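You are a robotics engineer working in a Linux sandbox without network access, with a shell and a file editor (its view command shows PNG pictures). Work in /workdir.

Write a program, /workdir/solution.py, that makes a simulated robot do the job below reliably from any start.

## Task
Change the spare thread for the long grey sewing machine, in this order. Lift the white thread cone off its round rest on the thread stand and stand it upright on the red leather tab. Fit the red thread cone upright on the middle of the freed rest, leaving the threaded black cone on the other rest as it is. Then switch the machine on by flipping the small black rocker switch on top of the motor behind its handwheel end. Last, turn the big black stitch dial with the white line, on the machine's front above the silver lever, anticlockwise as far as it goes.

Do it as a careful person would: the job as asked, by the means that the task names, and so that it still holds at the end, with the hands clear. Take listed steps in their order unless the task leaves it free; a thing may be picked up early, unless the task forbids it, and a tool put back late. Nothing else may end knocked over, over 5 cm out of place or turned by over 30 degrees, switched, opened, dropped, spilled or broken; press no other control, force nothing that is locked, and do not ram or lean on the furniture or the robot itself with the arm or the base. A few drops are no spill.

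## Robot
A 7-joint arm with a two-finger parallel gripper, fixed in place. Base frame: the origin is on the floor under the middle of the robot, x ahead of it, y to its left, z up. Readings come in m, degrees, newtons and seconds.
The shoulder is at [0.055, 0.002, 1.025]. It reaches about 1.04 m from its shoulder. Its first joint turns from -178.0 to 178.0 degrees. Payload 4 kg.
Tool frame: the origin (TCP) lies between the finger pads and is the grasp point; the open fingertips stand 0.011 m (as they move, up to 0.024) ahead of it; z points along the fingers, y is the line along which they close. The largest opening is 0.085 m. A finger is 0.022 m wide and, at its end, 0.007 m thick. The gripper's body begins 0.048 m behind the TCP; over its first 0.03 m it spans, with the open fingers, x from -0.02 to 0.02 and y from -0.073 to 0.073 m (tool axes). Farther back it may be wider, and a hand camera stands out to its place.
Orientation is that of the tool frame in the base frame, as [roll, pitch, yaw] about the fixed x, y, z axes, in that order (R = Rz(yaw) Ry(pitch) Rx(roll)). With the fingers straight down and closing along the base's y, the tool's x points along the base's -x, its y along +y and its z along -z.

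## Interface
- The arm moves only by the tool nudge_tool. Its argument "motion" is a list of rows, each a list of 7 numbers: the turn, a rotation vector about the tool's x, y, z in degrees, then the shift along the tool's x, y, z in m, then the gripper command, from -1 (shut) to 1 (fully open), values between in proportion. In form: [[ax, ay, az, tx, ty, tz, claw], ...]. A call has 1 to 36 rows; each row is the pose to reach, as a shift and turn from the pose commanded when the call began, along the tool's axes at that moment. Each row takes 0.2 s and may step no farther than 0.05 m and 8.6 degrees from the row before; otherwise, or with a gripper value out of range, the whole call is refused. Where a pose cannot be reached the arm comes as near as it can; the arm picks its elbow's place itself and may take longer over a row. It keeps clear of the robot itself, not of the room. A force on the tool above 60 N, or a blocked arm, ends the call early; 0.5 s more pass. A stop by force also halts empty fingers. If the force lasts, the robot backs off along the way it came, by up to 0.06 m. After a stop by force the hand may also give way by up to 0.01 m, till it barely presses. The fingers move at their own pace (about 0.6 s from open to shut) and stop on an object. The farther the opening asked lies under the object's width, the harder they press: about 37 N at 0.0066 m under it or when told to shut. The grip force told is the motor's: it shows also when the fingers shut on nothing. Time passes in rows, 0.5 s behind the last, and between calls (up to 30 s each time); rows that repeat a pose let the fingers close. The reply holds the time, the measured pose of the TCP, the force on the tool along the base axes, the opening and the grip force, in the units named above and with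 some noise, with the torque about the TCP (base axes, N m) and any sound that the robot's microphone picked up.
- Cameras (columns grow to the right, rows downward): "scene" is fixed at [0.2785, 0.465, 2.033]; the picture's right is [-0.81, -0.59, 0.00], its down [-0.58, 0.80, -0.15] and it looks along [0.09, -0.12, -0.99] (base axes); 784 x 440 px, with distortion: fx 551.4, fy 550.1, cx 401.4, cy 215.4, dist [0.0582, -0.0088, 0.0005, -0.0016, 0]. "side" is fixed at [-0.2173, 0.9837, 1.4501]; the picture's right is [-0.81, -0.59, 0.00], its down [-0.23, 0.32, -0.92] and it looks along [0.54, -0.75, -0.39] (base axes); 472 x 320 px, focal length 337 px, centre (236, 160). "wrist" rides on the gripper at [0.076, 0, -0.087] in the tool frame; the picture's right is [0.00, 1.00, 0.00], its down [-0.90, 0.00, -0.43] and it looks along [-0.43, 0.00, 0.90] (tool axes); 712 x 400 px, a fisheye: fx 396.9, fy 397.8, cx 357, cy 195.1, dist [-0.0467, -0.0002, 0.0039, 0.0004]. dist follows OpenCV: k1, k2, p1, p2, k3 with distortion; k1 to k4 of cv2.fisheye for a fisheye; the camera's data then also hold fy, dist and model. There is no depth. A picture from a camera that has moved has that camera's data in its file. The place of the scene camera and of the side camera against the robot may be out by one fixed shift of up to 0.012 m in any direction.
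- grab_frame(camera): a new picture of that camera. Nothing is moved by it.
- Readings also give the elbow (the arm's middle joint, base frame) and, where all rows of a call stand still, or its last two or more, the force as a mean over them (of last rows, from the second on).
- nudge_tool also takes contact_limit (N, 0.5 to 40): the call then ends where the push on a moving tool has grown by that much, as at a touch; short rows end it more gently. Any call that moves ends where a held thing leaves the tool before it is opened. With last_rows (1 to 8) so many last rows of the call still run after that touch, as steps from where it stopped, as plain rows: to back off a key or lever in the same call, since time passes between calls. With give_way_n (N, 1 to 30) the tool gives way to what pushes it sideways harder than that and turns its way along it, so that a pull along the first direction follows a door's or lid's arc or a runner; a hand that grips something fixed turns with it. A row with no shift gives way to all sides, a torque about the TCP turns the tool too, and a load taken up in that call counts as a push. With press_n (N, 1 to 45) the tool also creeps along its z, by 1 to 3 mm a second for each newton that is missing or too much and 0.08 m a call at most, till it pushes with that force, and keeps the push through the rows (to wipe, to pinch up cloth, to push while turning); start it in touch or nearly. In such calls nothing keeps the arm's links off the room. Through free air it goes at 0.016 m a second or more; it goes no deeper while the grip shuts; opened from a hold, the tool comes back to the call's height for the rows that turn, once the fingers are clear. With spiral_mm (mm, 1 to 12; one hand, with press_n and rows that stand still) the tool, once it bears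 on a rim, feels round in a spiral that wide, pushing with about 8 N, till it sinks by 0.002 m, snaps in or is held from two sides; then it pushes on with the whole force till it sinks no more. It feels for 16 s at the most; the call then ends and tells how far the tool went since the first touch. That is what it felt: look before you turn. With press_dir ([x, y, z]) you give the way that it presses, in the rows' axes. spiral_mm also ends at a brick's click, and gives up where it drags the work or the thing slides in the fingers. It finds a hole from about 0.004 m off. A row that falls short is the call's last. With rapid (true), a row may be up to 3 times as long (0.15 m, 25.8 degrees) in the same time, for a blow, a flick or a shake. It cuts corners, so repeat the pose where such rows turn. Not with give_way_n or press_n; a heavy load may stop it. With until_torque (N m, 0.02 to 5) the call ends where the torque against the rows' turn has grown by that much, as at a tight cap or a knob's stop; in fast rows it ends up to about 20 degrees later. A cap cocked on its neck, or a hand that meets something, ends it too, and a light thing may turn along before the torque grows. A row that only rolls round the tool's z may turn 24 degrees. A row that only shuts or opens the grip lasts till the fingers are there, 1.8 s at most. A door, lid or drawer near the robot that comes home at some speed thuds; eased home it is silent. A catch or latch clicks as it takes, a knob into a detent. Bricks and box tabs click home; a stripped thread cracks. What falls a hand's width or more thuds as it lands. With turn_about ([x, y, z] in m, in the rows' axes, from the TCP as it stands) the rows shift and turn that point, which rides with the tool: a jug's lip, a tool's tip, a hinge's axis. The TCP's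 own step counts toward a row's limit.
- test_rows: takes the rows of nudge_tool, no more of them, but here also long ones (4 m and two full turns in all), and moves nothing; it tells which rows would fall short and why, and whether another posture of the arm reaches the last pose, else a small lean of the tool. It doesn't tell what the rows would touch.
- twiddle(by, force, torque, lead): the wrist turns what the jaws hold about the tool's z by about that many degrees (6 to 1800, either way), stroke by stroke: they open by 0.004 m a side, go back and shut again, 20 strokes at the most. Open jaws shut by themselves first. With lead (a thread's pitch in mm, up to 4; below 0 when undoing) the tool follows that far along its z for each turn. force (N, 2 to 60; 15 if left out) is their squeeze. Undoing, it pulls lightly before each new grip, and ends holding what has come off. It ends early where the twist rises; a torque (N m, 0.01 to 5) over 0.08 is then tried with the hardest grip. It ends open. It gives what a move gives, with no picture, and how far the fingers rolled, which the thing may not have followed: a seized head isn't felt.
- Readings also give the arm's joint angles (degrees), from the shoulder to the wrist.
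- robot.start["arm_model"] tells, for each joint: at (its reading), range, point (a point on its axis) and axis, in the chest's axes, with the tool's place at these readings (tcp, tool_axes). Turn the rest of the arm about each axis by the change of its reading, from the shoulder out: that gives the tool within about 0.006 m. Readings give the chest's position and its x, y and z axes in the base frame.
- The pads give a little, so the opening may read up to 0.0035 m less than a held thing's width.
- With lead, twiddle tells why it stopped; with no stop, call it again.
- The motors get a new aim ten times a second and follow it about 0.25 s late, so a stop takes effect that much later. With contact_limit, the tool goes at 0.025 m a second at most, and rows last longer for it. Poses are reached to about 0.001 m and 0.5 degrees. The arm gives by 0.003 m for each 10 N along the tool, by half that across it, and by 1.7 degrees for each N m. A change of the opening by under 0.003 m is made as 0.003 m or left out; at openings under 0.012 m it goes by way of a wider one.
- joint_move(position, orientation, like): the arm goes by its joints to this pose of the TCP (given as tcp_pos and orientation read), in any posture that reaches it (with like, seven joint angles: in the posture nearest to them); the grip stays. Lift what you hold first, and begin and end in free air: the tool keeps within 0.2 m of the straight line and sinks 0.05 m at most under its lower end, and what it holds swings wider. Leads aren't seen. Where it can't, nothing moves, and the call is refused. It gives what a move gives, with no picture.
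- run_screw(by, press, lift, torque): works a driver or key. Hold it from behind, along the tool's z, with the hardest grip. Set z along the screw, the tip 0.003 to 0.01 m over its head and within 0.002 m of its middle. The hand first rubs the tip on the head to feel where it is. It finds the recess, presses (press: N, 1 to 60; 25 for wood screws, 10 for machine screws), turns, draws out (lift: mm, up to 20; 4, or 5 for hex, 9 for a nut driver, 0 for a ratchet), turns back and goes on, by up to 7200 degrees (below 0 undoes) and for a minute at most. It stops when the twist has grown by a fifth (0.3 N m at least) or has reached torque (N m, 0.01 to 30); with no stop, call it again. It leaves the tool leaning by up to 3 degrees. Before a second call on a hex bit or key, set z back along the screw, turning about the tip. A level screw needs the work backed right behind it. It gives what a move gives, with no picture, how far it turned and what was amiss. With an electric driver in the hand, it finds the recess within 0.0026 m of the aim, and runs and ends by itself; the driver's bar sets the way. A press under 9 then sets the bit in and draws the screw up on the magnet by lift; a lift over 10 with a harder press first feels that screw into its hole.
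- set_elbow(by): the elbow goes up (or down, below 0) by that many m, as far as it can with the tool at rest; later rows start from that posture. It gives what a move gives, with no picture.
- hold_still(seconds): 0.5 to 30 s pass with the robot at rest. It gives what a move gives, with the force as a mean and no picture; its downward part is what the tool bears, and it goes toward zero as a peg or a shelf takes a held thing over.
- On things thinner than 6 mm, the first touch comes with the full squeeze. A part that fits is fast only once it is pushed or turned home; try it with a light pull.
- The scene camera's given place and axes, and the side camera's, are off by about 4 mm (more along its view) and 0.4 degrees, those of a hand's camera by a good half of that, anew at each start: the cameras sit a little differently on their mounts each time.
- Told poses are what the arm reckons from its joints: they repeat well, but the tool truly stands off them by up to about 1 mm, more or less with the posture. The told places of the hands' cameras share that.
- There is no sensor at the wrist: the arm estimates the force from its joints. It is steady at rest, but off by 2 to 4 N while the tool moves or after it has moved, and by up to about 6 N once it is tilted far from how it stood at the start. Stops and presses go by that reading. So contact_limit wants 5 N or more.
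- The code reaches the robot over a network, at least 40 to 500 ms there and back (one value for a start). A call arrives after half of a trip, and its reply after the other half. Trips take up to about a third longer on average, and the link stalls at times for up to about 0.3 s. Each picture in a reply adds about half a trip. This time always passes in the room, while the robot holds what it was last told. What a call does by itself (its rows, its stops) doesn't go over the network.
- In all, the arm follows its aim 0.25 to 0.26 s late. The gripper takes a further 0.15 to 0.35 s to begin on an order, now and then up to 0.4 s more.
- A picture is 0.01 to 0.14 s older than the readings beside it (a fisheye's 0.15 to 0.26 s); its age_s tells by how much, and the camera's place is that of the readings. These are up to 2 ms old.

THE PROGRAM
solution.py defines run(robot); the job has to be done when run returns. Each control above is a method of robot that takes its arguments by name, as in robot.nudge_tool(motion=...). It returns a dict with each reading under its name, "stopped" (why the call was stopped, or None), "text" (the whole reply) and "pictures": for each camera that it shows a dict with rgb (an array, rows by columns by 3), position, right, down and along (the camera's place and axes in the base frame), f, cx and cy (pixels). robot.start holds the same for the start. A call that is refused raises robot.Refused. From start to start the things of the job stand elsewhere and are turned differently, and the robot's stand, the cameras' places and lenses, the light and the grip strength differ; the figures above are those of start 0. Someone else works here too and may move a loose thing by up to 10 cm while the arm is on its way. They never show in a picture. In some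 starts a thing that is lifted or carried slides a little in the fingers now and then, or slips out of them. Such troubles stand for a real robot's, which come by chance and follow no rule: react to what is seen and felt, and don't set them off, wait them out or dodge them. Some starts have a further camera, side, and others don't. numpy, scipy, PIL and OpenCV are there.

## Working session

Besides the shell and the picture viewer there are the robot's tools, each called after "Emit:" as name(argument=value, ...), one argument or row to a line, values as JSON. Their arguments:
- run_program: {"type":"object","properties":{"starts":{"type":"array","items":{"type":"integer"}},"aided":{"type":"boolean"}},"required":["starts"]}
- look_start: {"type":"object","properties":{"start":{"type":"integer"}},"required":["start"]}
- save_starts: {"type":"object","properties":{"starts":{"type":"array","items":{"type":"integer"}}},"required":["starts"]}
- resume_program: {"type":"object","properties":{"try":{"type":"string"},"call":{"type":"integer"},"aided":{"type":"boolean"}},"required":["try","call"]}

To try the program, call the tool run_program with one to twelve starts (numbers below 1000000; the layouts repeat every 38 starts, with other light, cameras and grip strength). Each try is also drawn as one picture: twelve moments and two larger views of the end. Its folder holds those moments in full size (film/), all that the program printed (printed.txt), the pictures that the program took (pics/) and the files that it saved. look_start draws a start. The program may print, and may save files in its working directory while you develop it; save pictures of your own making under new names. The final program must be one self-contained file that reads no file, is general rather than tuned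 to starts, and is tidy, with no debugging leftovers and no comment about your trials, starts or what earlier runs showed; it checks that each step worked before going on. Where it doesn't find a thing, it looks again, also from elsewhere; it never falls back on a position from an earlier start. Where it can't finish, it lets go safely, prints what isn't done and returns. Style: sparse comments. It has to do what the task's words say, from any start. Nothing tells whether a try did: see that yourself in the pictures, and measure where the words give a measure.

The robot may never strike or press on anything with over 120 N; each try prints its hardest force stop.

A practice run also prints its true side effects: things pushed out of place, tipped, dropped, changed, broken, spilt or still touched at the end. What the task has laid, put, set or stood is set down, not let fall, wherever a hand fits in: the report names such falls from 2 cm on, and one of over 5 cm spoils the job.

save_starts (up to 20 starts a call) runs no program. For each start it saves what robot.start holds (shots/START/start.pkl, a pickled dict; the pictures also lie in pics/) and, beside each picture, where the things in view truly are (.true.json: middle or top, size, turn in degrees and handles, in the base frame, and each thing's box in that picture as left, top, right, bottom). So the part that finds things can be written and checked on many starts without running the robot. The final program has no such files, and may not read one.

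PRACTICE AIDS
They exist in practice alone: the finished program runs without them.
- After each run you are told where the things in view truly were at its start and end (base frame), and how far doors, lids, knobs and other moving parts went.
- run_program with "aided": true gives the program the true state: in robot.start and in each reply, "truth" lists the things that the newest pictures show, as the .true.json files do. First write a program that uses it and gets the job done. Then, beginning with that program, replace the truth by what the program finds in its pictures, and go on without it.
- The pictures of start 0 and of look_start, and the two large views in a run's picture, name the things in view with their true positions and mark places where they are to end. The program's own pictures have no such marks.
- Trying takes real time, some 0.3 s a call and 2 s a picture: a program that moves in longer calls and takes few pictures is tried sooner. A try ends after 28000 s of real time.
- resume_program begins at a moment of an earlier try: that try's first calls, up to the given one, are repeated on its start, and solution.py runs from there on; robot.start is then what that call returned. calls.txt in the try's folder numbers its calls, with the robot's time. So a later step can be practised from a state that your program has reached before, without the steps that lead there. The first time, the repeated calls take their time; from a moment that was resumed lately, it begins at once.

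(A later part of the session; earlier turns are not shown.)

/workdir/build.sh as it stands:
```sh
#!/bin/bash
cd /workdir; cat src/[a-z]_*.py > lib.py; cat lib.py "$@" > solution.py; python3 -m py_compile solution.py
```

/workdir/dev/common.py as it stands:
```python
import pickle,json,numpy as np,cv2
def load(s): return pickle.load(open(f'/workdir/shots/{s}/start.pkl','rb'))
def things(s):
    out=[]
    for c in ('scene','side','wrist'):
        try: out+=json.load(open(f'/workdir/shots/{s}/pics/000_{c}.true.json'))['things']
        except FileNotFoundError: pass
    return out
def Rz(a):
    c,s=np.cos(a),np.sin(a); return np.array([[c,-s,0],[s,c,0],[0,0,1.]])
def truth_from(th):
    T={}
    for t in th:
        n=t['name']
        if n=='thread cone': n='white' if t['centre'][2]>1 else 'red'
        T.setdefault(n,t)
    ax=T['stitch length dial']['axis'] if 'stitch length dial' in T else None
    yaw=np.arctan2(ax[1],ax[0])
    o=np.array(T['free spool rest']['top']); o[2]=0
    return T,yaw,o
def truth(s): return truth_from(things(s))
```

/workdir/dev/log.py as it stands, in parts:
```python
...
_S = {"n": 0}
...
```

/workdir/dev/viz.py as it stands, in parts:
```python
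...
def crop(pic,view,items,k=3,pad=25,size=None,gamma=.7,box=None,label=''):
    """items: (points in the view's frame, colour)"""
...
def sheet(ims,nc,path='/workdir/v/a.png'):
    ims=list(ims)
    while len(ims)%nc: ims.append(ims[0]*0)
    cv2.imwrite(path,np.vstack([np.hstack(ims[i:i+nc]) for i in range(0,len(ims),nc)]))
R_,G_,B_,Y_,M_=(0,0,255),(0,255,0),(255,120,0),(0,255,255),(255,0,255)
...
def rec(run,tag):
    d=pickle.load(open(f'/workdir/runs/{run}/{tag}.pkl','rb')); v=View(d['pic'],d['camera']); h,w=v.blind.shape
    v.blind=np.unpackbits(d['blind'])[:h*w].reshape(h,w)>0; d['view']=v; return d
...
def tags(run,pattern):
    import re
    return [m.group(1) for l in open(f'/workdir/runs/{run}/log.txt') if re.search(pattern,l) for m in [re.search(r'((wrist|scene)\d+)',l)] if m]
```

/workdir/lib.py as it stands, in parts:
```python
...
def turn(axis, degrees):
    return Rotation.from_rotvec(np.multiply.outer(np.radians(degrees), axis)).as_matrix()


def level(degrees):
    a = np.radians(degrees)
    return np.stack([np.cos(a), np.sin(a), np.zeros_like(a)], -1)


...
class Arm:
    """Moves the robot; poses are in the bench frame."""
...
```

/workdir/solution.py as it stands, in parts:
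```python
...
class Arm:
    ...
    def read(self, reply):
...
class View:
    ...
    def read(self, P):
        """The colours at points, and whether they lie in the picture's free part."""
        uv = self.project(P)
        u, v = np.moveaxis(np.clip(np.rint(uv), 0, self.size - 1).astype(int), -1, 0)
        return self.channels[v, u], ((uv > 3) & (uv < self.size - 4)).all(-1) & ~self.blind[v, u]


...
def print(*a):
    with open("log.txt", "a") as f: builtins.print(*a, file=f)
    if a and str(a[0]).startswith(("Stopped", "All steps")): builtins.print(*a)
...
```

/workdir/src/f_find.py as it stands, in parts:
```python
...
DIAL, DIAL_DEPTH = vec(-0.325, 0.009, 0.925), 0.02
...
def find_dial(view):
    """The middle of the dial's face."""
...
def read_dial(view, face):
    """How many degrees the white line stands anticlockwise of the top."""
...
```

Emit:
run_program(
  starts=[211,214,217,218,219,220,221,222,223,224,225,226],
)

```text
start 211: the program ran to its end; ended at 223 s after 115 calls; force stops 0; side effects: none; picture: runs/027_start211/film.png
truly, at the start (base frame, m): thread cone middle [0.614, 0.516, 1.12], turned 90.0 degrees; leather tab middle [0.329, 0.299, 0.821], turned -99.0 degrees; thread cone middle [0.573, 0.131, 0.887], turned -50.0 degrees; free spool rest top [0.614, 0.516, 1.053], turned 90.0 degrees; machine power switch middle [0.442, 0.457, 1.015], turned to -12.0 degrees (shut -12.0, open 12.0); stitch length dial middle [0.298, 0.525, 0.925], turned to 60.0 degrees (shut 0.0, open 120.0); handwheel middle [0.362, 0.338, 0.984], turned to 0.0 degrees (shut 0.0, open 360.0)
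truly, at the end (base frame, m): thread cone middle [0.329, 0.29, 0.89], turned 150.0 degrees; leather tab middle [0.329, 0.299, 0.821], turned -99.0 degrees; thread cone middle [0.614, 0.516, 1.12], turned -80.0 degrees; free spool rest top [0.614, 0.516, 1.053], turned 90.0 degrees; machine power switch middle [0.443, 0.457, 1.015], turned to 12.0 degrees (shut -12.0, open 12.0); stitch length dial middle [0.298, 0.525, 0.925], turned to -0.0 degrees (shut 0.0, open 120.0); handwheel middle [0.362, 0.338, 0.984], turned to -0.0 degrees (shut 0.0, open 360.0); threaded cone middle [0.68, 0.34, 1.121], turned 90.0 degrees; oil reservoir lid middle [0.283, 0.415, 0.886], turned to -0.0 degrees (shut 0.0, open 110.0); winder tension knob middle [0.396, 0.585, 1.077], turned to 90.0 degrees (shut 0.0, open 180.0); sewing thread middle [0.69, 0.453, 1.248]
truly, parts that move: machine power switch turns from -12 (shut) to 12 (open) degrees: -12 at the start, -12 to 12 on the way, 12 at the end; stitch length dial turns from 0 (shut) to 120 (open) degrees: 60 at the start, -0 to 60.3 on the way, -0 at the end; handwheel turns from 0 (shut) to 360 (open) degrees: 0 at the start, 0 to 0 on the way, -0 at the end; oil reservoir lid turns from 0 (shut) to 110 (open) degrees: -0 at the start, -0 to -0 on the way, -0 at the end; winder tension knob turns from 0 (shut) to 180 (open) degrees: 90 at the start, 90 to 90 on the way, 90 at the end; bobbin winder latch turns from 0 (shut) to 46 (open) degrees: 0 at the start, 0 to 0 on the way, 0 at the end; reverse lever turns from 0 (shut) to 22 (open) degrees: -0 at the start, -0 to -0 on the way, -0 at the end
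All steps are done.

start 214: the program ran to its end; ended at 278 s after 143 calls; force stops 0; side effects: none; picture: runs/027_start214/film.png
truly, at the start (base frame, m): thread cone middle [0.566, -0.064, 1.12], turned 0.0 degrees; leather tab middle [0.199, 0.347, 0.821], turned -156.0 degrees; thread cone middle [0.338, 0.173, 0.888], turned 16.0 degrees; free spool rest top [0.566, -0.064, 1.053], turned 0.0 degrees; machine power switch middle [0.507, 0.107, 1.015], turned to -12.0 degrees (shut -12.0, open 12.0); stitch length dial middle [0.575, 0.252, 0.925], turned to 60.0 degrees (shut 0.0, open 120.0); handwheel middle [0.388, 0.188, 0.984], turned to -0.0 degrees (shut 0.0, open 360.0); winder tension knob middle [0.634, 0.154, 1.077], turned to 90.0 degrees (shut 0.0, open 180.0); threaded cone middle [0.39, -0.13, 1.121], turned 0.0 degrees; oil reservoir lid middle [0.465, 0.267, 0.886], turned to -0.0 degrees (shut 0.0, open 110.0); sewing thread middle [0.503, -0.14, 1.248]
truly, at the end (base frame, m): thread cone middle [0.197, 0.345, 0.89], turned -135.0 degrees; leather tab middle [0.199, 0.347, 0.821], turned -156.0 degrees; thread cone middle [0.564, -0.066, 1.12], turned -15.0 degrees; free spool rest top [0.566, -0.064, 1.053], turned 0.0 degrees; machine power switch middle [0.507, 0.107, 1.015], turned to 12.0 degrees (shut -12.0, open 12.0); stitch length dial middle [0.575, 0.252, 0.925], turned to 0.0 degrees (shut 0.0, open 120.0); handwheel middle [0.388, 0.188, 0.984], turned to -0.0 degrees (shut 0.0, open 360.0); threaded cone middle [0.39, -0.13, 1.121], turned 0.0 degrees; oil reservoir lid middle [0.465, 0.267, 0.886], turned to -0.0 degrees (shut 0.0, open 110.0); winder tension knob middle [0.634,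 0.154, 1.077], turned to 90.0 degrees (shut 0.0, open 180.0); sewing thread middle [0.503, -0.14, 1.248]; reverse lever middle [0.575, 0.272, 0.871], turned to -0.0 degrees (shut 0.0, open 22.0)
truly, parts that move: machine power switch turns from -12 (shut) to 12 (open) degrees: -12 at the start, -12 to 12 on the way, 12 at the end; stitch length dial turns from 0 (shut) to 120 (open) degrees: 60 at the start, -0 to 60 on the way, 0 at the end; handwheel turns from 0 (shut) to 360 (open) degrees: -0 at the start, -0 to -0 on the way, -0 at the end; winder tension knob turns from 0 (shut) to 180 (open) degrees: 90 at the start, 90 to 90 on the way, 90 at the end; oil reservoir lid turns from 0 (shut) to 110 (open) degrees: -0 at the start, -0 to -0 on the way, -0 at the end; reverse lever turns from 0 (shut) to 22 (open) degrees: -0 at the start, -0 to -0 on the way, -0 at the end; bobbin winder latch turns from 0 (shut) to 46 (open) degrees: 0 at the start, 0 to 0 on the way, 0 at the end
All steps are done.

start 217: the program ran to its end; ended at 241 s after 119 calls; force stops 0; side effects: none; picture: runs/027_start217/film.png
truly, at the start (base frame, m): thread cone middle [0.564, 0.566, 1.12], turned 90.0 degrees; leather tab middle [0.276, 0.325, 0.821], turned 94.0 degrees; thread cone middle [0.511, 0.246, 0.887], turned -3.0 degrees; free spool rest top [0.564, 0.566, 1.053], turned 90.0 degrees; machine power switch middle [0.393, 0.507, 1.015], turned to -12.0 degrees (shut -12.0, open 12.0); stitch length dial middle [0.248, 0.575, 0.925], turned to 60.0 degrees (shut 0.0, open 120.0); handwheel middle [0.312, 0.388, 0.984], turned to 0.0 degrees (shut 0.0, open 360.0); threaded cone middle [0.63, 0.39, 1.121], turned 90.0 degrees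; sewing thread middle [0.64, 0.503, 1.248]
truly, at the end (base frame, m): thread cone middle [0.276, 0.324, 0.89], turned 180.0 degrees; leather tab middle [0.276, 0.325, 0.821], turned 94.0 degrees; thread cone middle [0.563, 0.566, 1.12], turned -49.0 degrees; free spool rest top [0.564, 0.566, 1.053], turned 90.0 degrees; machine power switch middle [0.393, 0.507, 1.015], turned to 12.0 degrees (shut -12.0, open 12.0); stitch length dial middle [0.248, 0.575, 0.925], turned to 0.1 degrees (shut 0.0, open 120.0); handwheel middle [0.312, 0.388, 0.984], turned to 0.0 degrees (shut 0.0, open 360.0); threaded cone middle [0.63, 0.39, 1.121], turned 90.0 degrees; oil reservoir lid middle [0.233, 0.465, 0.886], turned to -0.0 degrees (shut 0.0, open 110.0); winder tension knob middle [0.346, 0.634, 1.077], turned to 90.0 degrees (shut 0.0, open 180.0); sewing thread middle [0.64, 0.503, 1.248]
truly, parts that move: machine power switch turns from -12 (shut) to 12 (open) degrees: -12 at the start, -12 to 12 on the way, 12 at the end; stitch length dial turns from 0 (shut) to 120 (open) degrees: 60 at the start, 0.1 to 60 on the way, 0.1 at the end; handwheel turns from 0 (shut) to 360 (open) degrees: 0 at the start, 0 to 0 on the way, 0 at the end; oil reservoir lid turns from 0 (shut) to 110 (open) degrees: -0 at the start, -0 to -0 on the way, -0 at the end; winder tension knob turns from 0 (shut) to 180 (open) degrees: 90 at the start, 90 to 90 on the way, 90 at the end; bobbin winder latch turns from 0 (shut) to 46 (open) degrees: 0 at the start, 0 to 0 on the way, 0 at the end; reverse lever turns from 0 (shut) to 22 (open) degrees: -0 at the start, -0 to -0 on the way, -0 at the end
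All steps are done.

start 218: the program ran to its end; ended at 229 s after 114 calls; force stops 0; side effects: none; picture: runs/027_start218/film.png
truly, at the start (base frame, m): thread cone middle [0.664, 0.516, 1.12], turned 90.0 degrees; leather tab middle [0.401, 0.26, 0.821], turned -165.0 degrees; thread cone middle [0.604, 0.162, 0.887], turned 126.0 degrees; free spool rest top [0.664, 0.516, 1.053], turned 90.0 degrees; machine power switch middle [0.492, 0.457, 1.015], turned to -12.0 degrees (shut -12.0, open 12.0); stitch length dial middle [0.348, 0.525, 0.925], turned to 60.0 degrees (shut 0.0, open 120.0); handwheel middle [0.412, 0.338, 0.984], turned to 0.0 degrees (shut 0.0, open 360.0)
truly, at the end (base frame, m): thread cone middle [0.4, 0.263, 0.89], turned 150.0 degrees; leather tab middle [0.401, 0.26, 0.821], turned -165.0 degrees; thread cone middle [0.666, 0.516, 1.12], turned 86.0 degrees; free spool rest top [0.664, 0.516, 1.053], turned 90.0 degrees; machine power switch middle [0.493, 0.457, 1.015], turned to 12.0 degrees (shut -12.0, open 12.0); stitch length dial middle [0.348, 0.525, 0.925], turned to -0.0 degrees (shut 0.0, open 120.0); handwheel middle [0.412, 0.338, 0.984], turned to 0.0 degrees (shut 0.0, open 360.0); oil reservoir lid middle [0.333, 0.415, 0.886], turned to -0.0 degrees (shut 0.0, open 110.0); reverse lever middle [0.328, 0.525, 0.871], turned to -0.0 degrees (shut 0.0, open 22.0)
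truly, parts that move: machine power switch turns from -12 (shut) to 12 (open) degrees: -12 at the start, -12 to 12 on the way, 12 at the end; stitch length dial turns from 0 (shut) to 120 (open) degrees: 60 at the start, -0 to 60.5 on the way, -0 at the end; handwheel turns from 0 (shut) to 360 (open) degrees: 0 at the start, 0 to 0 on the way, 0 at the end; oil reservoir lid turns from 0 (shut) to 110 (open) degrees: -0 at the start, -0 to -0 on the way, -0 at the end; winder tension knob turns from 0 (shut) to 180 (open) degrees: 90 at the start, 90 to 90 on the way, 90 at the end; reverse lever turns from 0 (shut) to 22 (open) degrees: -0 at the start, -0 to -0 on the way, -0 at the end; bobbin winder latch turns from 0 (shut) to 46 (open) degrees: 0 at the start, 0 to 0 on the way, 0 at the end
All steps are done.

start 219: the program ran to its end; ended at 246 s after 126 calls; force stops 0; side effects: none; picture: runs/027_start219/film.png
truly, at the start (base frame, m): thread cone middle [0.614, 0.566, 1.12], turned 90.0 degrees; leather tab middle [0.095, 0.24, 0.821], turned -172.0 degrees; thread cone middle [0.283, 0.254, 0.887], turned -78.0 degrees; free spool rest top [0.614, 0.566, 1.053], turned 90.0 degrees; machine power switch middle [0.443, 0.507, 1.015], turned to -12.0 degrees (shut -12.0, open 12.0); stitch length dial middle [0.298, 0.575, 0.925], turned to 60.0 degrees (shut 0.0, open 120.0); handwheel middle [0.362, 0.388, 0.984], turned to 0.0 degrees (shut 0.0, open 360.0)
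truly, at the end (base frame, m): thread cone middle [0.096, 0.242, 0.89], turned -60.0 degrees; leather tab middle [0.095, 0.24, 0.821], turned -172.0 degrees; thread cone middle [0.616, 0.564, 1.12], turned -168.0 degrees; free spool rest top [0.614, 0.566, 1.053], turned 90.0 degrees; machine power switch middle [0.443, 0.507, 1.015], turned to 12.0 degrees (shut -12.0, open 12.0); stitch length dial middle [0.298, 0.575, 0.925], turned to 0.0 degrees (shut 0.0, open 120.0); handwheel middle [0.362, 0.388, 0.984], turned to 0.0 degrees (shut 0.0, open 360.0); threaded cone middle [0.68, 0.39, 1.121], turned 90.0 degrees; oil reservoir lid middle [0.283, 0.465, 0.886], turned to -0.0 degrees (shut 0.0, open 110.0); winder tension knob middle [0.396, 0.634, 1.077], turned to 90.0 degrees (shut 0.0, open 180.0); sewing thread middle [0.69, 0.503, 1.248]
truly, parts that move: machine power switch turns from -12 (shut) to 12 (open) degrees: -12 at the start, -12 to 12 on the way, 12 at the end; stitch length dial turns from 0 (shut) to 120 (open) degrees: 60 at the start, 0 to 60 on the way, 0 at the end; handwheel turns from 0 (shut) to 360 (open) degrees: 0 at the start, 0 to 0 on the way, 0 at the end; oil reservoir lid turns from 0 (shut) to 110 (open) degrees: -0 at the start, -0 to -0 on the way, -0 at the end; winder tension knob turns from 0 (shut) to 180 (open) degrees: 90 at the start, 90 to 90 on the way, 90 at the end; reverse lever turns from 0 (shut) to 22 (open) degrees: -0 at the start, -0 to -0 on the way, -0 at the end; bobbin winder latch turns from 0 (shut) to 46 (open) degrees: 0 at the start, 0 to 0 on the way, 0 at the end
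All steps are done.

start 220: the program ran to its end; ended at 250 s after 126 calls; force stops 0; side effects: none; picture: runs/027_start220/film.png
truly, at the start (base frame, m): thread cone middle [0.564, 0.566, 1.12], turned 90.0 degrees; leather tab middle [0.237, 0.35, 0.821], turned 113.0 degrees; thread cone middle [0.494, 0.228, 0.887], turned 144.0 degrees; free spool rest top [0.564, 0.566, 1.053], turned 90.0 degrees; machine power switch middle [0.393, 0.507, 1.015], turned to -12.0 degrees (shut -12.0, open 12.0); stitch length dial middle [0.248, 0.575, 0.925], turned to 60.0 degrees (shut 0.0, open 120.0); handwheel middle [0.312, 0.388, 0.984], turned to 0.0 degrees (shut 0.0, open 360.0)
truly, at the end (base frame, m): thread cone middle [0.235, 0.351, 0.89], turned 65.0 degrees; leather tab middle [0.237, 0.35, 0.821], turned 113.0 degrees; thread cone middle [0.566, 0.565, 1.12], turned 98.0 degrees; free spool rest top [0.564, 0.566, 1.053], turned 90.0 degrees; machine power switch middle [0.393, 0.507, 1.015], turned to 12.0 degrees (shut -12.0, open 12.0); stitch length dial middle [0.248, 0.575, 0.925], turned to 0.0 degrees (shut 0.0, open 120.0); handwheel middle [0.312, 0.388, 0.984], turned to 0.0 degrees (shut 0.0, open 360.0); threaded cone middle [0.63, 0.39, 1.121], turned 90.0 degrees; oil reservoir lid middle [0.233, 0.465, 0.886], turned to -0.0 degrees (shut 0.0, open 110.0); winder tension knob middle [0.346, 0.634, 1.077], turned to 90.0 degrees (shut 0.0, open 180.0); sewing thread middle [0.64, 0.503, 1.248]
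truly, parts that move: machine power switch turns from -12 (shut) to 12 (open) degrees: -12 at the start, -12 to 12 on the way, 12 at the end; stitch length dial turns from 0 (shut) to 120 (open) degrees: 60 at the start, -0 to 60 on the way, 0 at the end; handwheel turns from 0 (shut) to 360 (open) degrees: 0 at the start, 0 to 0 on the way, 0 at the end; oil reservoir lid turns from 0 (shut) to 110 (open) degrees: -0 at the start, -0 to -0 on the way, -0 at the end; winder tension knob turns from 0 (shut) to 180 (open) degrees: 90 at the start, 90 to 90 on the way, 90 at the end; bobbin winder latch turns from 0 (shut) to 46 (open) degrees: 0 at the start, 0 to 0 on the way, 0 at the end; reverse lever turns from 0 (shut) to 22 (open) degrees: -0 at the start, -0 to -0 on the way, -0 at the end
All steps are done.

start 221: the program ran to its end; ended at 210 s after 116 calls; force stops 0; side effects: none; picture: runs/027_start221/film.png
truly, at the start (base frame, m): thread cone middle [0.814, 0.016, 1.12], turned 90.0 degrees; leather tab middle [0.306, -0.368, 0.821], turned -91.0 degrees; thread cone middle [0.644, -0.359, 0.887], turned -56.0 degrees; free spool rest top [0.814, 0.016, 1.053], turned 90.0 degrees; machine power switch middle [0.643, -0.043, 1.015], turned to -12.0 degrees (shut -12.0, open 12.0); stitch length dial middle [0.498, 0.025, 0.925], turned to 60.0 degrees (shut 0.0, open 120.0); winder tension knob middle [0.596, 0.084, 1.077], turned to 90.0 degrees (shut 0.0, open 180.0); handwheel middle [0.562, -0.162, 0.984], turned to 0.0 degrees (shut 0.0, open 360.0); wound bobbin middle [0.572, 0.179, 1.05], turned 90.0 degrees; bobbin winder latch middle [0.587, 0.2, 1.05], turned to 0.0 degrees (shut 0.0, open 46.0);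 oil reservoir lid middle [0.483, -0.085, 0.886], turned to -0.0 degrees (shut 0.0, open 110.0); reverse lever middle [0.478, 0.025, 0.871], turned to -0.0 degrees (shut 0.0, open 22.0)
truly, at the end (base frame, m): thread cone middle [0.307, -0.368, 0.89], turned 15.0 degrees; leather tab middle [0.306, -0.368, 0.821], turned -91.0 degrees; thread cone middle [0.816, 0.016, 1.12], turned -41.0 degrees; free spool rest top [0.814, 0.016, 1.053], turned 90.0 degrees; machine power switch middle [0.643, -0.043, 1.015], turned to 12.0 degrees (shut -12.0, open 12.0); stitch length dial middle [0.498, 0.025, 0.925], turned to 0.0 degrees (shut 0.0, open 120.0); handwheel middle [0.562, -0.162, 0.984], turned to 0.0 degrees (shut 0.0, open 360.0); oil reservoir lid middle [0.483, -0.085, 0.886], turned to -0.0 degrees (shut 0.0, open 110.0); threaded cone middle [0.88, -0.16, 1.121], turned 90.0 degrees; winder tension knob middle [0.596, 0.084, 1.077], turned to 90.0 degrees (shut 0.0, open 180.0); reverse lever middle [0.478, 0.025, 0.871], turned to -0.0 degrees (shut 0.0, open 22.0); sewing thread middle [0.89, -0.047, 1.248]
truly, parts that move: machine power switch turns from -12 (shut) to 12 (open) degrees: -12 at the start, -12 to 12 on the way, 12 at the end; stitch length dial turns from 0 (shut) to 120 (open) degrees: 60 at the start, 0 to 60 on the way, 0 at the end; winder tension knob turns from 0 (shut) to 180 (open) degrees: 90 at the start, 90 to 90 on the way, 90 at the end; handwheel turns from 0 (shut) to 360 (open) degrees: 0 at the start, 0 to 0 on the way, 0 at the end; bobbin winder latch turns from 0 (shut) to 46 (open) degrees: 0 at the start, 0 to 0 on the way, 0 at the end; oil reservoir lid turns from 0 (shut) to 110 (open) degrees: -0 at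 the start, -0 to -0 on the way, -0 at the end; reverse lever turns from 0 (shut) to 22 (open) degrees: -0 at the start, -0 to -0 on the way, -0 at the end
All steps are done.

start 222: the program ran to its end; ended at 229 s after 121 calls; force stops 0; side effects: none; picture: runs/027_start222/film.png
truly, at the start (base frame, m): thread cone middle [0.664, 0.566, 1.12], turned 90.0 degrees; leather tab middle [0.248, 0.431, 0.821], turned 161.0 degrees; thread cone middle [0.398, 0.278, 0.887], turned -14.0 degrees; free spool rest top [0.664, 0.566, 1.053], turned 90.0 degrees; machine power switch middle [0.493, 0.507, 1.015], turned to -12.0 degrees (shut -12.0, open 12.0); stitch length dial middle [0.348, 0.575, 0.925], turned to 60.0 degrees (shut 0.0, open 120.0)
truly, at the end (base frame, m): thread cone middle [0.246, 0.431, 0.89], turned 79.0 degrees; leather tab middle [0.248, 0.431, 0.821], turned 161.0 degrees; thread cone middle [0.663, 0.567, 1.12], turned -58.0 degrees; free spool rest top [0.664, 0.566, 1.053], turned 90.0 degrees; machine power switch middle [0.493, 0.507, 1.015], turned to 12.0 degrees (shut -12.0, open 12.0); stitch length dial middle [0.348, 0.575, 0.925], turned to 0.7 degrees (shut 0.0, open 120.0); handwheel middle [0.412, 0.388, 0.984], turned to 0.0 degrees (shut 0.0, open 360.0); threaded cone middle [0.73, 0.39, 1.121], turned 90.0 degrees; oil reservoir lid middle [0.333, 0.465, 0.886], turned to -0.0 degrees (shut 0.0, open 110.0); winder tension knob middle [0.446, 0.634, 1.077], turned to 90.0 degrees (shut 0.0, open 180.0); sewing thread middle [0.74, 0.503, 1.248]
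truly, parts that move: machine power switch turns from -12 (shut) to 12 (open) degrees: -12 at the start, -12 to 12 on the way, 12 at the end; stitch length dial turns from 0 (shut) to 120 (open) degrees: 60 at the start, 0.7 to 60 on the way, 0.7 at the end; handwheel turns from 0 (shut) to 360 (open) degrees: 0 at the start, 0 to 0 on the way, 0 at the end; oil reservoir lid turns from 0 (shut) to 110 (open) degrees: -0 at the start, -0 to -0 on the way, -0 at the end; winder tension knob turns from 0 (shut) to 180 (open) degrees: 90 at the start, 90 to 90 on the way, 90 at the end; bobbin winder latch turns from 0 (shut) to 46 (open) degrees: 0 at the start, 0 to 0 on the way, 0 at the end; reverse lever turns from 0 (shut) to 22 (open) degrees: -0 at the start, -0 to -0 on the way, -0 at the end
All steps are done.

start 223: the program ran to its end; ended at 258 s after 127 calls; force stops 0; side effects: none; picture: runs/027_start223/film.png
truly, at the start (base frame, m): thread cone middle [0.714, 0.516, 1.12], turned 90.0 degrees; leather tab middle [0.39, 0.314, 0.821], turned -88.0 degrees; thread cone middle [0.509, 0.268, 0.887], turned -53.0 degrees; free spool rest top [0.714, 0.516, 1.053], turned 90.0 degrees; machine power switch middle [0.542, 0.457, 1.015], turned to -12.0 degrees (shut -12.0, open 12.0); stitch length dial middle [0.398, 0.525, 0.925], turned to 60.0 degrees (shut 0.0, open 120.0)
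truly, at the end (base frame, m): thread cone middle [0.391, 0.313, 0.89], turned 60.0 degrees; leather tab middle [0.389, 0.314, 0.821], turned -88.0 degrees; thread cone middle [0.713, 0.516, 1.12], turned -98.0 degrees; free spool rest top [0.714, 0.516, 1.053], turned 90.0 degrees; machine power switch middle [0.543, 0.457, 1.015], turned to 12.0 degrees (shut -12.0, open 12.0); stitch length dial middle [0.398, 0.525, 0.925], turned to 0.4 degrees (shut 0.0, open 120.0); handwheel middle [0.462, 0.338, 0.984], turned to 0.0 degrees (shut 0.0, open 360.0); threaded cone middle [0.78, 0.34, 1.121], turned 90.0 degrees; oil reservoir lid middle [0.383, 0.415, 0.886], turned to -0.0 degrees (shut 0.0, open 110.0); winder tension knob middle [0.496, 0.585, 1.077], turned to 90.0 degrees (shut 0.0, open 180.0); sewing thread middle [0.79, 0.453, 1.248]
truly, parts that move: machine power switch turns from -12 (shut) to 12 (open) degrees: -12 at the start, -12 to 12 on the way, 12 at the end; stitch length dial turns from 0 (shut) to 120 (open) degrees: 60 at the start, 0.4 to 60 on the way, 0.4 at the end; handwheel turns from 0 (shut) to 360 (open) degrees: 0 at the start, 0 to 0 on the way, 0 at the end; oil reservoir lid turns from 0 (shut) to 110 (open) degrees: -0 at the start, -0 to -0 on the way, -0 at the end; winder tension knob turns from 0 (shut) to 180 (open) degrees: 90 at the start, 90 to 90 on the way, 90 at the end; reverse lever turns from 0 (shut) to 22 (open) degrees: -0 at the start, -0 to -0 on the way, -0 at the end; bobbin winder latch turns from 0 (shut) to 46 (open) degrees: 0 at the start, 0 to 0 on the way, 0 at the end
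All steps are done.

start 224: the program ran to its end; ended at 232 s after 118 calls; force stops 0; side effects: none; picture: runs/027_start224/film.png
truly, at the start (base frame, m): thread cone middle [0.614, 0.516, 1.12], turned 90.0 degrees; leather tab middle [0.304, 0.145, 0.821], turned -151.0 degrees; thread cone middle [0.587, 0.128, 0.887], turned 125.0 degrees; free spool rest top [0.614, 0.516, 1.053], turned 90.0 degrees; machine power switch middle [0.443, 0.457, 1.015], turned to -12.0 degrees (shut -12.0, open 12.0); stitch length dial middle [0.298, 0.525, 0.925], turned to 60.0 degrees (shut 0.0, open 120.0)
truly, at the end (base frame, m): thread cone middle [0.305, 0.146, 0.89], turned 30.0 degrees; leather tab middle [0.304, 0.145, 0.821], turned -151.0 degrees; thread cone middle [0.614, 0.518, 1.12], turned 126.0 degrees; free spool rest top [0.614, 0.516, 1.053], turned 90.0 degrees; machine power switch middle [0.443, 0.457, 1.015], turned to 12.0 degrees (shut -12.0, open 12.0); stitch length dial middle [0.298, 0.525, 0.925], turned to 0.0 degrees (shut 0.0, open 120.0); handwheel middle [0.362, 0.338, 0.984], turned to 0.0 degrees (shut 0.0, open 360.0); oil reservoir lid middle [0.283, 0.415, 0.886], turned to -0.0 degrees (shut 0.0, open 110.0); threaded cone middle [0.68, 0.34, 1.121], turned 90.0 degrees; winder tension knob middle [0.396, 0.584, 1.077], turned to 90.0 degrees (shut 0.0, open 180.0); sewing thread middle [0.69, 0.453, 1.248]; reverse lever middle [0.278, 0.525, 0.871], turned to -0.0 degrees (shut 0.0, open 22.0); wound bobbin middle [0.372, 0.679, 1.05], turned 90.0 degrees
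truly, parts that move: machine power switch turns from -12 (shut) to 12 (open) degrees: -12 at the start, -12 to 12 on the way, 12 at the end; stitch length dial turns from 0 (shut) to 120 (open) degrees: 60 at the start, -0 to 60 on the way, 0 at the end; handwheel turns from 0 (shut) to 360 (open) degrees: 0 at the start, 0 to 0 on the way, 0 at the end; oil reservoir lid turns from 0 (shut) to 110 (open) degrees: -0 at the start, -0 to -0 on the way, -0 at the end; winder tension knob turns from 0 (shut) to 180 (open) degrees: 90 at the start, 90 to 90 on the way, 90 at the end; reverse lever turns from 0 (shut) to 22 (open) degrees: -0 at the start, -0 to -0 on the way, -0 at the end; bobbin winder latch turns from 0 (shut) to 46 (open) degrees: 0 at the start, 0 to 0 on the way, 0 at the end
All steps are done.

start 225: the program ran to its end; ended at 241 s after 126 calls; force stops 0; side effects: none; picture: runs/027_start225/film.png
truly, at the start (base frame, m): thread cone middle [0.614, 0.516, 1.12], turned 90.0 degrees; leather tab middle [0.193, 0.281, 0.821], turned -155.0 degrees; thread cone middle [0.361, 0.145, 0.887], turned 77.0 degrees; free spool rest top [0.614, 0.516, 1.053], turned 90.0 degrees; machine power switch middle [0.443, 0.457, 1.015], turned to -12.0 degrees (shut -12.0, open 12.0); stitch length dial middle [0.298, 0.525, 0.925], turned to 60.0 degrees (shut 0.0, open 120.0); handwheel middle [0.362, 0.338, 0.984], turned to 0.0 degrees (shut 0.0, open 360.0)
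truly, at the end (base frame, m): thread cone middle [0.192, 0.279, 0.89], turned 45.0 degrees; leather tab middle [0.193, 0.281, 0.821], turned -155.0 degrees; thread cone middle [0.614, 0.514, 1.12], turned 16.0 degrees; free spool rest top [0.614, 0.516, 1.053], turned 90.0 degrees; machine power switch middle [0.443, 0.457, 1.015], turned to 12.0 degrees (shut -12.0, open 12.0); stitch length dial middle [0.298, 0.525, 0.925], turned to 0.0 degrees (shut 0.0, open 120.0); handwheel middle [0.362, 0.338, 0.984], turned to 0.0 degrees (shut 0.0, open 360.0); threaded cone middle [0.68, 0.34, 1.121], turned 90.0 degrees; oil reservoir lid middle [0.283, 0.415, 0.886], turned to -0.0 degrees (shut 0.0, open 110.0); winder tension knob middle [0.396, 0.584, 1.077], turned to 90.0 degrees (shut 0.0, open 180.0); sewing thread middle [0.69, 0.453, 1.248]; reverse lever middle [0.278, 0.525, 0.871], turned to -0.0 degrees (shut 0.0, open 22.0)
truly, parts that move: machine power switch turns from -12 (shut) to 12 (open) degrees: -12 at the start, -12 to 12 on the way, 12 at the end; stitch length dial turns from 0 (shut) to 120 (open) degrees: 60 at the start, -0 to 60.1 on the way, 0 at the end; handwheel turns from 0 (shut) to 360 (open) degrees: 0 at the start, 0 to 0 on the way, 0 at the end; oil reservoir lid turns from 0 (shut) to 110 (open) degrees: -0 at the start, -0 to -0 on the way, -0 at the end; winder tension knob turns from 0 (shut) to 180 (open) degrees: 90 at the start, 90 to 90 on the way, 90 at the end; bobbin winder latch turns from 0 (shut) to 46 (open) degrees: 0 at the start, 0 to 0 on the way, 0 at the end; reverse lever turns from 0 (shut) to 22 (open) degrees: -0 at the start, -0 to -0 on the way, -0 at the end
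All steps are done.

start 226: the program ran to its end; ended at 256 s after 121 calls; force stops 0; side effects: none; picture: runs/027_start226/film.png
truly, at the start (base frame, m): thread cone middle [0.614, 0.516, 1.12], turned 90.0 degrees; leather tab middle [0.113, 0.176, 0.821], turned 179.0 degrees; thread cone middle [0.256, 0.323, 0.887], turned 97.0 degrees; free spool rest top [0.614, 0.516, 1.053], turned 90.0 degrees; machine power switch middle [0.443, 0.457, 1.015], turned to -12.0 degrees (shut -12.0, open 12.0); stitch length dial middle [0.298, 0.525, 0.925], turned to 60.0 degrees (shut 0.0, open 120.0); handwheel middle [0.362, 0.338, 0.984], turned to 0.0 degrees (shut 0.0, open 360.0)
truly, at the end (base frame, m): thread cone middle [0.113, 0.175, 0.89], turned -151.0 degrees; leather tab middle [0.113, 0.176, 0.821], turned 179.0 degrees; thread cone middle [0.615, 0.516, 1.12], turned 127.0 degrees; free spool rest top [0.614, 0.516, 1.053], turned 90.0 degrees; machine power switch middle [0.443, 0.457, 1.015], turned to 12.0 degrees (shut -12.0, open 12.0); stitch length dial middle [0.298, 0.525, 0.925], turned to 0.3 degrees (shut 0.0, open 120.0); handwheel middle [0.362, 0.338, 0.984], turned to 0.0 degrees (shut 0.0, open 360.0); threaded cone middle [0.68, 0.34, 1.121], turned 90.0 degrees; oil reservoir lid middle [0.283, 0.415, 0.886], turned to -0.0 degrees (shut 0.0, open 110.0); winder tension knob middle [0.396, 0.584, 1.077], turned to 90.0 degrees (shut 0.0, open 180.0); sewing thread middle [0.69, 0.453, 1.248]
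truly, parts that move: machine power switch turns from -12 (shut) to 12 (open) degrees: -12 at the start, -12 to 12 on the way, 12 at the end; stitch length dial turns from 0 (shut) to 120 (open) degrees: 60 at the start, 0.3 to 60 on the way, 0.3 at the end; handwheel turns from 0 (shut) to 360 (open) degrees: 0 at the start, 0 to 0 on the way, 0 at the end; oil reservoir lid turns from 0 (shut) to 110 (open) degrees: -0 at the start, -0 to -0 on the way, -0 at the end; winder tension knob turns from 0 (shut) to 180 (open) degrees: 90 at the start, 90 to 90 on the way, 90 at the end; reverse lever turns from 0 (shut) to 22 (open) degrees: -0 at the start, -0 to -0 on the way, -0 at the end; bobbin winder latch turns from 0 (shut) to 46 (open) degrees: 0 at the start, 0 to 0 on the way, 0 at the end
All steps are done.
```

```bash
cd /workdir; python3 dev/odd.py 027; sed -n '/turn_dial/,/check_cones/p' runs/027_start214/log.txt | cut -c1-150; cat > /tmp/a.py <<'EOF'
import sys; sys.path.insert(0,'/workdir/dev')
from viz import *
ims=[]
run='027_start214'
for tag in tags(run,'find_dial')[:3]:
    d=rec(run,tag); v=d['view']; p=find_dial(v); ok=p is not None; p=p if ok else DIAL
    o=p+0.0266*level(np.arange(0,360,10))@turn(Y,90).T
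    ims.append(crop(d['pic'],v,[(o,G_ if ok else R_)],size=(380,380),label=f'{tag} {read_dial(v,p)}',gamma=.55))
sheet(ims,3)
EOF
python3 /tmp/a.py
```

```text
027_start211 {} [] low share 0.8 
027_start214 {'dial': 1} ['tab33@83.4', 'tab34@97.8'] low share 0.63 
027_start217 {} [] low share 0.84 
027_start218 {} [] low share 0.82 
027_start219 {} [] low share 0.75 
027_start220 {} [] low share 0.67 
027_start221 {} ['tab35@62.6', 'tab34@71.8'] low share 0.84 
027_start222 {'replan': 1} [] low share 0.8 
027_start223 {} [] low share 0.86 
027_start224 {} [] low share 0.7 
027_start225 {} [] low share 0.82 
027_start226 {} [] low share 0.78 
 179.2 > turn_dial 
 186.7   travel len 2.2 legs 3 to [-399.3,-20.4,957.9] z [ 0.83  0.43 -0.37] = True [0.0s]
 187.9   find_dial wrist16 share 0.89 = [-325.0,12.1,924.6] [0.0s]
 187.9   read_dial wrist16 share 0.00 = 0.02 [0.0s]
 202.5   travel len 3.2 legs 2 to [-364.4,-44.5,970.6] z [ 0.5   0.68 -0.54] = True [0.0s]
 221.3   travel len 1.0 legs 1 to [-399.7,-20.3,957.9] z [ 0.82  0.43 -0.37] = True [0.0s]
 222.4   find_dial wrist17 share 0.89 = [-325.0,11.3,924.9] [0.1s]
 222.4   read_dial wrist17 share 0.00 = 40.27 [0.0s]
 228.0   travel len 0.7 legs 1 to [-381.3,-31.7,967.5] z [ 0.71  0.5  -0.5 ] = True [0.0s]
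 248.8   travel len 0.8 legs 1 to [-399.6,-20.0,957.7] z [ 0.83  0.43 -0.37] = True [0.0s]
 249.9   find_dial wrist18 share 0.89 = [-325.0,11.1,925.3] [0.0s]
 249.9   read_dial wrist18 share 0.00 = 61.39 [0.0s]
 249.9 > check_cones 
```

View /workdir/v/a.png

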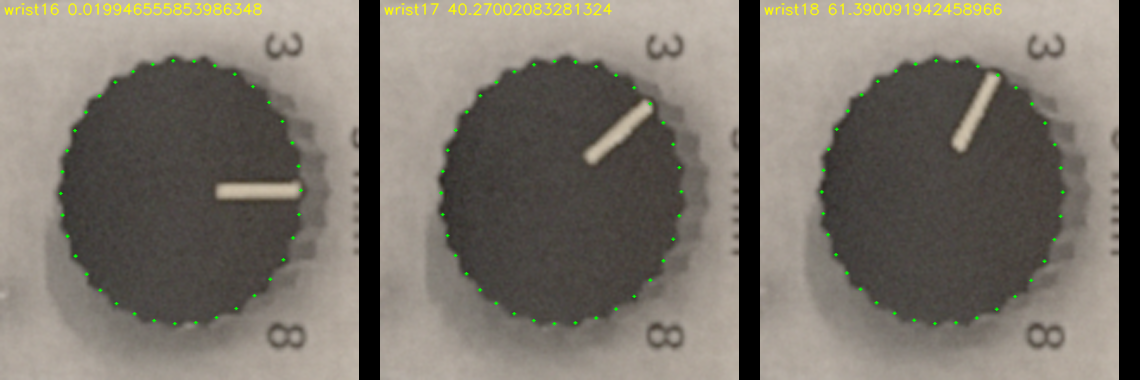

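```bash
cd /workdir; cat > dev/slid.py <<'EOF'

_hold2 = Arm.hold
def _h2(s, cone):
    _hold2(s, cone); _S["holds"] = _S.get("holds", 0) + 1
    if _S["holds"] in (1, 3): s.slid = 0.03
Arm.hold = _h2
EOF
./build.sh dev/log.py dev/slid.py
```

```text
(no output)
```

Emit:
run_program(
  starts=[21,24,12],
  aided=true,
)

```text
start 21: the program ran to its end; ended at 273 s after 160 calls; force stops 0; side effects: none; picture: runs/028_start21/film.png
truly, at the start (base frame, m): thread cone middle [0.614, 0.516, 1.12], turned 90.0 degrees; leather tab middle [0.329, 0.299, 0.821], turned -99.0 degrees; thread cone middle [0.573, 0.131, 0.887], turned -50.0 degrees; free spool rest top [0.614, 0.516, 1.053], turned 90.0 degrees; machine power switch middle [0.442, 0.457, 1.015], turned to -12.0 degrees (shut -12.0, open 12.0); stitch length dial middle [0.298, 0.525, 0.925], turned to 60.0 degrees (shut 0.0, open 120.0); handwheel middle [0.362, 0.338, 0.984], turned to 0.0 degrees (shut 0.0, open 360.0); threaded cone middle [0.68, 0.34, 1.121], turned 90.0 degrees
truly, at the end (base frame, m): thread cone middle [0.328, 0.29, 0.89], turned 150.0 degrees; leather tab middle [0.329, 0.299, 0.821], turned -99.0 degrees; thread cone middle [0.615, 0.515, 1.12], turned -80.0 degrees; free spool rest top [0.614, 0.516, 1.053], turned 90.0 degrees; machine power switch middle [0.443, 0.457, 1.015], turned to 12.0 degrees (shut -12.0, open 12.0); stitch length dial middle [0.298, 0.525, 0.925], turned to 0.1 degrees (shut 0.0, open 120.0); handwheel middle [0.362, 0.338, 0.984], turned to 0.0 degrees (shut 0.0, open 360.0); threaded cone middle [0.68, 0.34, 1.121], turned 90.0 degrees; oil reservoir lid middle [0.283, 0.415, 0.886], turned to -0.0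 degrees (shut 0.0, open 110.0); winder tension knob middle [0.396, 0.585, 1.077], turned to 90.0 degrees (shut 0.0, open 180.0); sewing thread middle [0.69, 0.453, 1.248]; reverse lever middle [0.278, 0.525, 0.871], turned to -0.0 degrees (shut 0.0, open 22.0); wound bobbin middle [0.372, 0.679, 1.05], turned 90.0 degrees
truly, parts that move: machine power switch turns from -12 (shut) to 12 (open) degrees: -12 at the start, -12 to 12 on the way, 12 at the end; stitch length dial turns from 0 (shut) to 120 (open) degrees: 60 at the start, 0.1 to 60.5 on the way, 0.1 at the end; handwheel turns from 0 (shut) to 360 (open) degrees: 0 at the start, 0 to 0 on the way, 0 at the end; oil reservoir lid turns from 0 (shut) to 110 (open) degrees: -0 at the start, -0 to -0 on the way, -0 at the end; winder tension knob turns from 0 (shut) to 180 (open) degrees: 90 at the start, 90 to 90 on the way, 90 at the end; bobbin winder latch turns from 0 (shut) to 46 (open) degrees: 0 at the start, 0 to 0 on the way, 0 at the end; reverse lever turns from 0 (shut) to 22 (open) degrees: -0 at the start, -0 to -0 on the way, -0 at the end
All steps are done.

start 24: the program ran to its end; ended at 329 s after 181 calls; force stops 0; side effects: none; picture: runs/028_start24/film.png
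truly, at the start (base frame, m): thread cone middle [0.566, -0.064, 1.12], turned 0.0 degrees; leather tab middle [0.199, 0.347, 0.821], turned -156.0 degrees; thread cone middle [0.338, 0.173, 0.888], turned 16.0 degrees; free spool rest top [0.566, -0.064, 1.053], turned 0.0 degrees; machine power switch middle [0.507, 0.107, 1.015], turned to -12.0 degrees (shut -12.0, open 12.0); stitch length dial middle [0.575, 0.252, 0.925], turned to 60.0 degrees (shut 0.0, open 120.0); sewing thread middle [0.503, -0.14, 1.248]; threaded cone middle [0.39, -0.13, 1.121], turned 0.0 degrees; handwheel middle [0.388, 0.188, 0.984], turned to -0.0 degrees (shut 0.0, open 360.0); winder tension knob middle [0.634, 0.154, 1.077], turned to 90.0 degrees (shut 0.0, open 180.0)
truly, at the end (base frame, m): thread cone middle [0.199, 0.346, 0.89], turned 14.0 degrees; leather tab middle [0.199, 0.347, 0.821], turned -156.0 degrees; thread cone middle [0.566, -0.065, 1.12], turned -14.0 degrees; free spool rest top [0.566, -0.064, 1.053], turned 0.0 degrees; machine power switch middle [0.507, 0.107, 1.015], turned to 12.0 degrees (shut -12.0, open 12.0); stitch length dial middle [0.575, 0.252, 0.925], turned to -0.0 degrees (shut 0.0, open 120.0); handwheel middle [0.388, 0.188, 0.984], turned to 0.0 degrees (shut 0.0, open 360.0); threaded cone middle [0.39, -0.13, 1.121], turned 0.0 degrees; oil reservoir lid middle [0.465, 0.267, 0.886], turned to -0.0 degrees (shut 0.0, open 110.0); winder tension knob middle [0.634, 0.154, 1.077], turned to 90.0 degrees (shut 0.0, open 180.0); sewing thread middle [0.503, -0.14, 1.248]; reverse lever middle [0.575, 0.272, 0.871], turned to -0.0 degrees (shut 0.0, open 22.0)
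truly, parts that move: machine power switch turns from -12 (shut) to 12 (open) degrees: -12 at the start, -12 to 12 on the way, 12 at the end; stitch length dial turns from 0 (shut) to 120 (open) degrees: 60 at the start, -0 to 60.5 on the way, -0 at the end; handwheel turns from 0 (shut) to 360 (open) degrees: -0 at the start, -0 to -0 on the way, 0 at the end; winder tension knob turns from 0 (shut) to 180 (open) degrees: 90 at the start, 90 to 90 on the way, 90 at the end; oil reservoir lid turns from 0 (shut) to 110 (open) degrees: -0 at the start, -0 to -0 on the way, -0 at the end; reverse lever turns from 0 (shut) to 22 (open) degrees: -0 at the start, -0 to -0 on the way, -0 at the end; bobbin winder latch turns from 0 (shut) to 46 (open) degrees: 0 at the start, 0 to 0 on the way, 0 at the end
All steps are done.

start 12: the program ran to its end; ended at 303 s after 170 calls; force stops 0; side effects: none; picture: runs/028_start12/film.png
truly, at the start (base frame, m): thread cone middle [0.466, -0.664, 1.12], turned 0.0 degrees; leather tab middle [0.183, -0.24, 0.821], turned 26.0 degrees; thread cone middle [0.092, -0.425, 0.887], turned 108.0 degrees; free spool rest top [0.466, -0.664, 1.053], turned 0.0 degrees; machine power switch middle [0.407, -0.493, 1.015], turned to -12.0 degrees (shut -12.0, open 12.0); stitch length dial middle [0.475, -0.348, 0.925], turned to 60.0 degrees (shut 0.0, open 120.0); oil reservoir lid middle [0.365, -0.333, 0.886], turned to -0.0 degrees (shut 0.0, open 110.0)
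truly, at the end (base frame, m): thread cone middle [0.182, -0.24, 0.89], turned -75.0 degrees; leather tab middle [0.183, -0.24, 0.821], turned 27.0 degrees; thread cone middle [0.466, -0.665, 1.12], turned 79.0 degrees; free spool rest top [0.466, -0.664, 1.053], turned 0.0 degrees; machine power switch middle [0.407, -0.493, 1.015], turned to 12.0 degrees (shut -12.0, open 12.0); stitch length dial middle [0.475, -0.348, 0.925], turned to 0.0 degrees (shut 0.0, open 120.0); handwheel middle [0.288, -0.412, 0.984], turned to 0.0 degrees (shut 0.0, open 360.0); oil reservoir lid middle [0.365, -0.333, 0.886], turned to -0.0 degrees (shut 0.0, open 110.0); threaded cone middle [0.29, -0.73, 1.121], turned 0.0 degrees; winder tension knob middle [0.534, -0.446, 1.077], turned to 90.0 degrees (shut 0.0, open 180.0); reverse lever middle [0.475, -0.328, 0.871], turned to -0.0 degrees (shut 0.0, open 22.0); sewing thread middle [0.403, -0.74, 1.248]
truly, parts that move: machine power switch turns from -12 (shut) to 12 (open) degrees: -12 at the start, -12 to 12 on the way, 12 at the end; stitch length dial turns from 0 (shut) to 120 (open) degrees: 60 at the start, -0 to 60.9 on the way, 0 at the end; oil reservoir lid turns from 0 (shut) to 110 (open) degrees: -0 at the start, -0 to -0 on the way, -0 at the end; reverse lever turns from 0 (shut) to 22 (open) degrees: -0 at the start, -0 to -0 on the way, -0 at the end; winder tension knob turns from 0 (shut) to 180 (open) degrees: 90 at the start, 90 to 90 on the way, 90 at the end; handwheel turns from 0 (shut) to 360 (open) degrees: 0 at the start, 0 to 0 on the way, 0 at the end; bobbin winder latch turns from 0 (shut) to 46 (open) degrees: 0 at the start, 0 to 0 on the way, 0 at the end
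All steps are done.
```

```bash
cd /workdir; python3 dev/odd.py 028; grep -h "> p\|!!\|lower\|seated" runs/028_start24/log.txt | cut -c1-130
```

```text
028_start12 {'picks': 2, 'puts': 2, 'fail': 2} [] low share 0.79 
028_start21 {'picks': 2, 'puts': 2, 'fail': 2} [] low share 0.82 
028_start24 {'picks': 2, 'puts': 2, 'fail': 2, 'dial': 1} [] low share 0.78 
  25.9 > pick white
  45.1 !! pick Failed the white cone slid too far in the fingers to be carried
  45.1 > put_back 
  45.1 > put 
  64.4   lower spot [-0.3,0.2,1053.0] foot [-0.3,0.2,1053.2]@-15.1 F [ 0.5 -2.1  3.3] = True [0.0s]
  69.8 > pick white
  86.1 > put 
 105.0   lower spot [-411.4,-367.0,823.0] foot [-411.5,-366.7,823.3]@29.9 F [ 0.2 -1.3  1.9] = True [0.0s]
 111.3   seated white = True [0.6s]
 111.3 > pick red
 144.7 !! pick Failed the red cone slid too far in the fingers to be carried
 144.7 > put_back 
 144.7 > put 
 160.3   lower spot [-237.2,-227.7,820.0] foot [-236.7,-227.4,820.1]@-0.1 F [-1.  -1.   3.5] = True [0.0s]
 165.3 > pick red
 184.7 > put 
 203.3   lower spot [0.0,0.0,1053.0] foot [0.6,0.0,1054.4]@-30.1 F [-1.2 -1.7  2.8] = True [0.0s]
 209.4   seated red = True [0.5s]
 307.8   seated red = True [0.7s]
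 323.4   seated white = True [1.0s]
```

```bash
cd /workdir; ./build.sh; cp solution.py v/clean_2.py; wc -l solution.py; awk 'length>120' solution.py; grep -n "open(\|pickle\|truth\|print(\|#" solution.py; python3 - <<'EOF'
import ast,re
s=open('/workdir/solution.py').read(); t=ast.parse(s)
names=set()
for n in ast.walk(t):
    if isinstance(n,(ast.FunctionDef,ast.ClassDef)): names.add(n.name)
    elif isinstance(n,ast.Name) and isinstance(n.ctx,ast.Store): names.add(n.id)
    elif isinstance(n,ast.alias): names.add(n.asname or n.name)
print('used once:',[n for n in names if len(re.findall(r'\b'+re.escape(n)+r'\b',s))<2])
EOF
```

```text
1551 solution.py
167:# Boxes as (low corner, high corner), drums as (axis, middle, radius, half length), rods as (end, end, radius).
199:# Spheres along the upright arm: link, sideways offset, height over the shoulder, radius.
364:TAPER = 0.2  # how much narrower a cone gets for each unit of its height
685:TAB = vec(0.055, 0.03, 0.003)  # half length, half width, thickness
688:CONE_RADII = {"white": (0.0272, 0.0198), "red": (0.0293, 0.0223)}  # at the heights of CONE_LEVELS
823:    # Pairs of a point on the thread and one beside it: sides, foot, then the shoulder from front to back.
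1004:# Hand camera views of the work area: target, distance, heading, pitch.
1218:# Low grips leave a cone room to slide before its taper lets it out: pitch, height, how far short of the axis.
1223:LEEWAY = 0.006  # added at most to how far a cone may stand from its place
1224:AT_GRIP = 4  # the grip's place in a way to a cone
1270:            # A start above the cone's top stays clear of it even if it has been shifted meanwhile.
1371:                # The force reading is rough, so the touch has to come twice at one height.
1415:DIAL_STOP = 60  # where the white line stands at the anticlockwise stop
1532:        print(f"The {porter.name} cone is still in the hand: no safe place for it could be reached.")
1548:            print(f"Stopped: {trouble}. Not done: {'; '.join(what for what, _ in steps[k:])}.")
1551:    print("All steps are done.")
used once: ['run']
```

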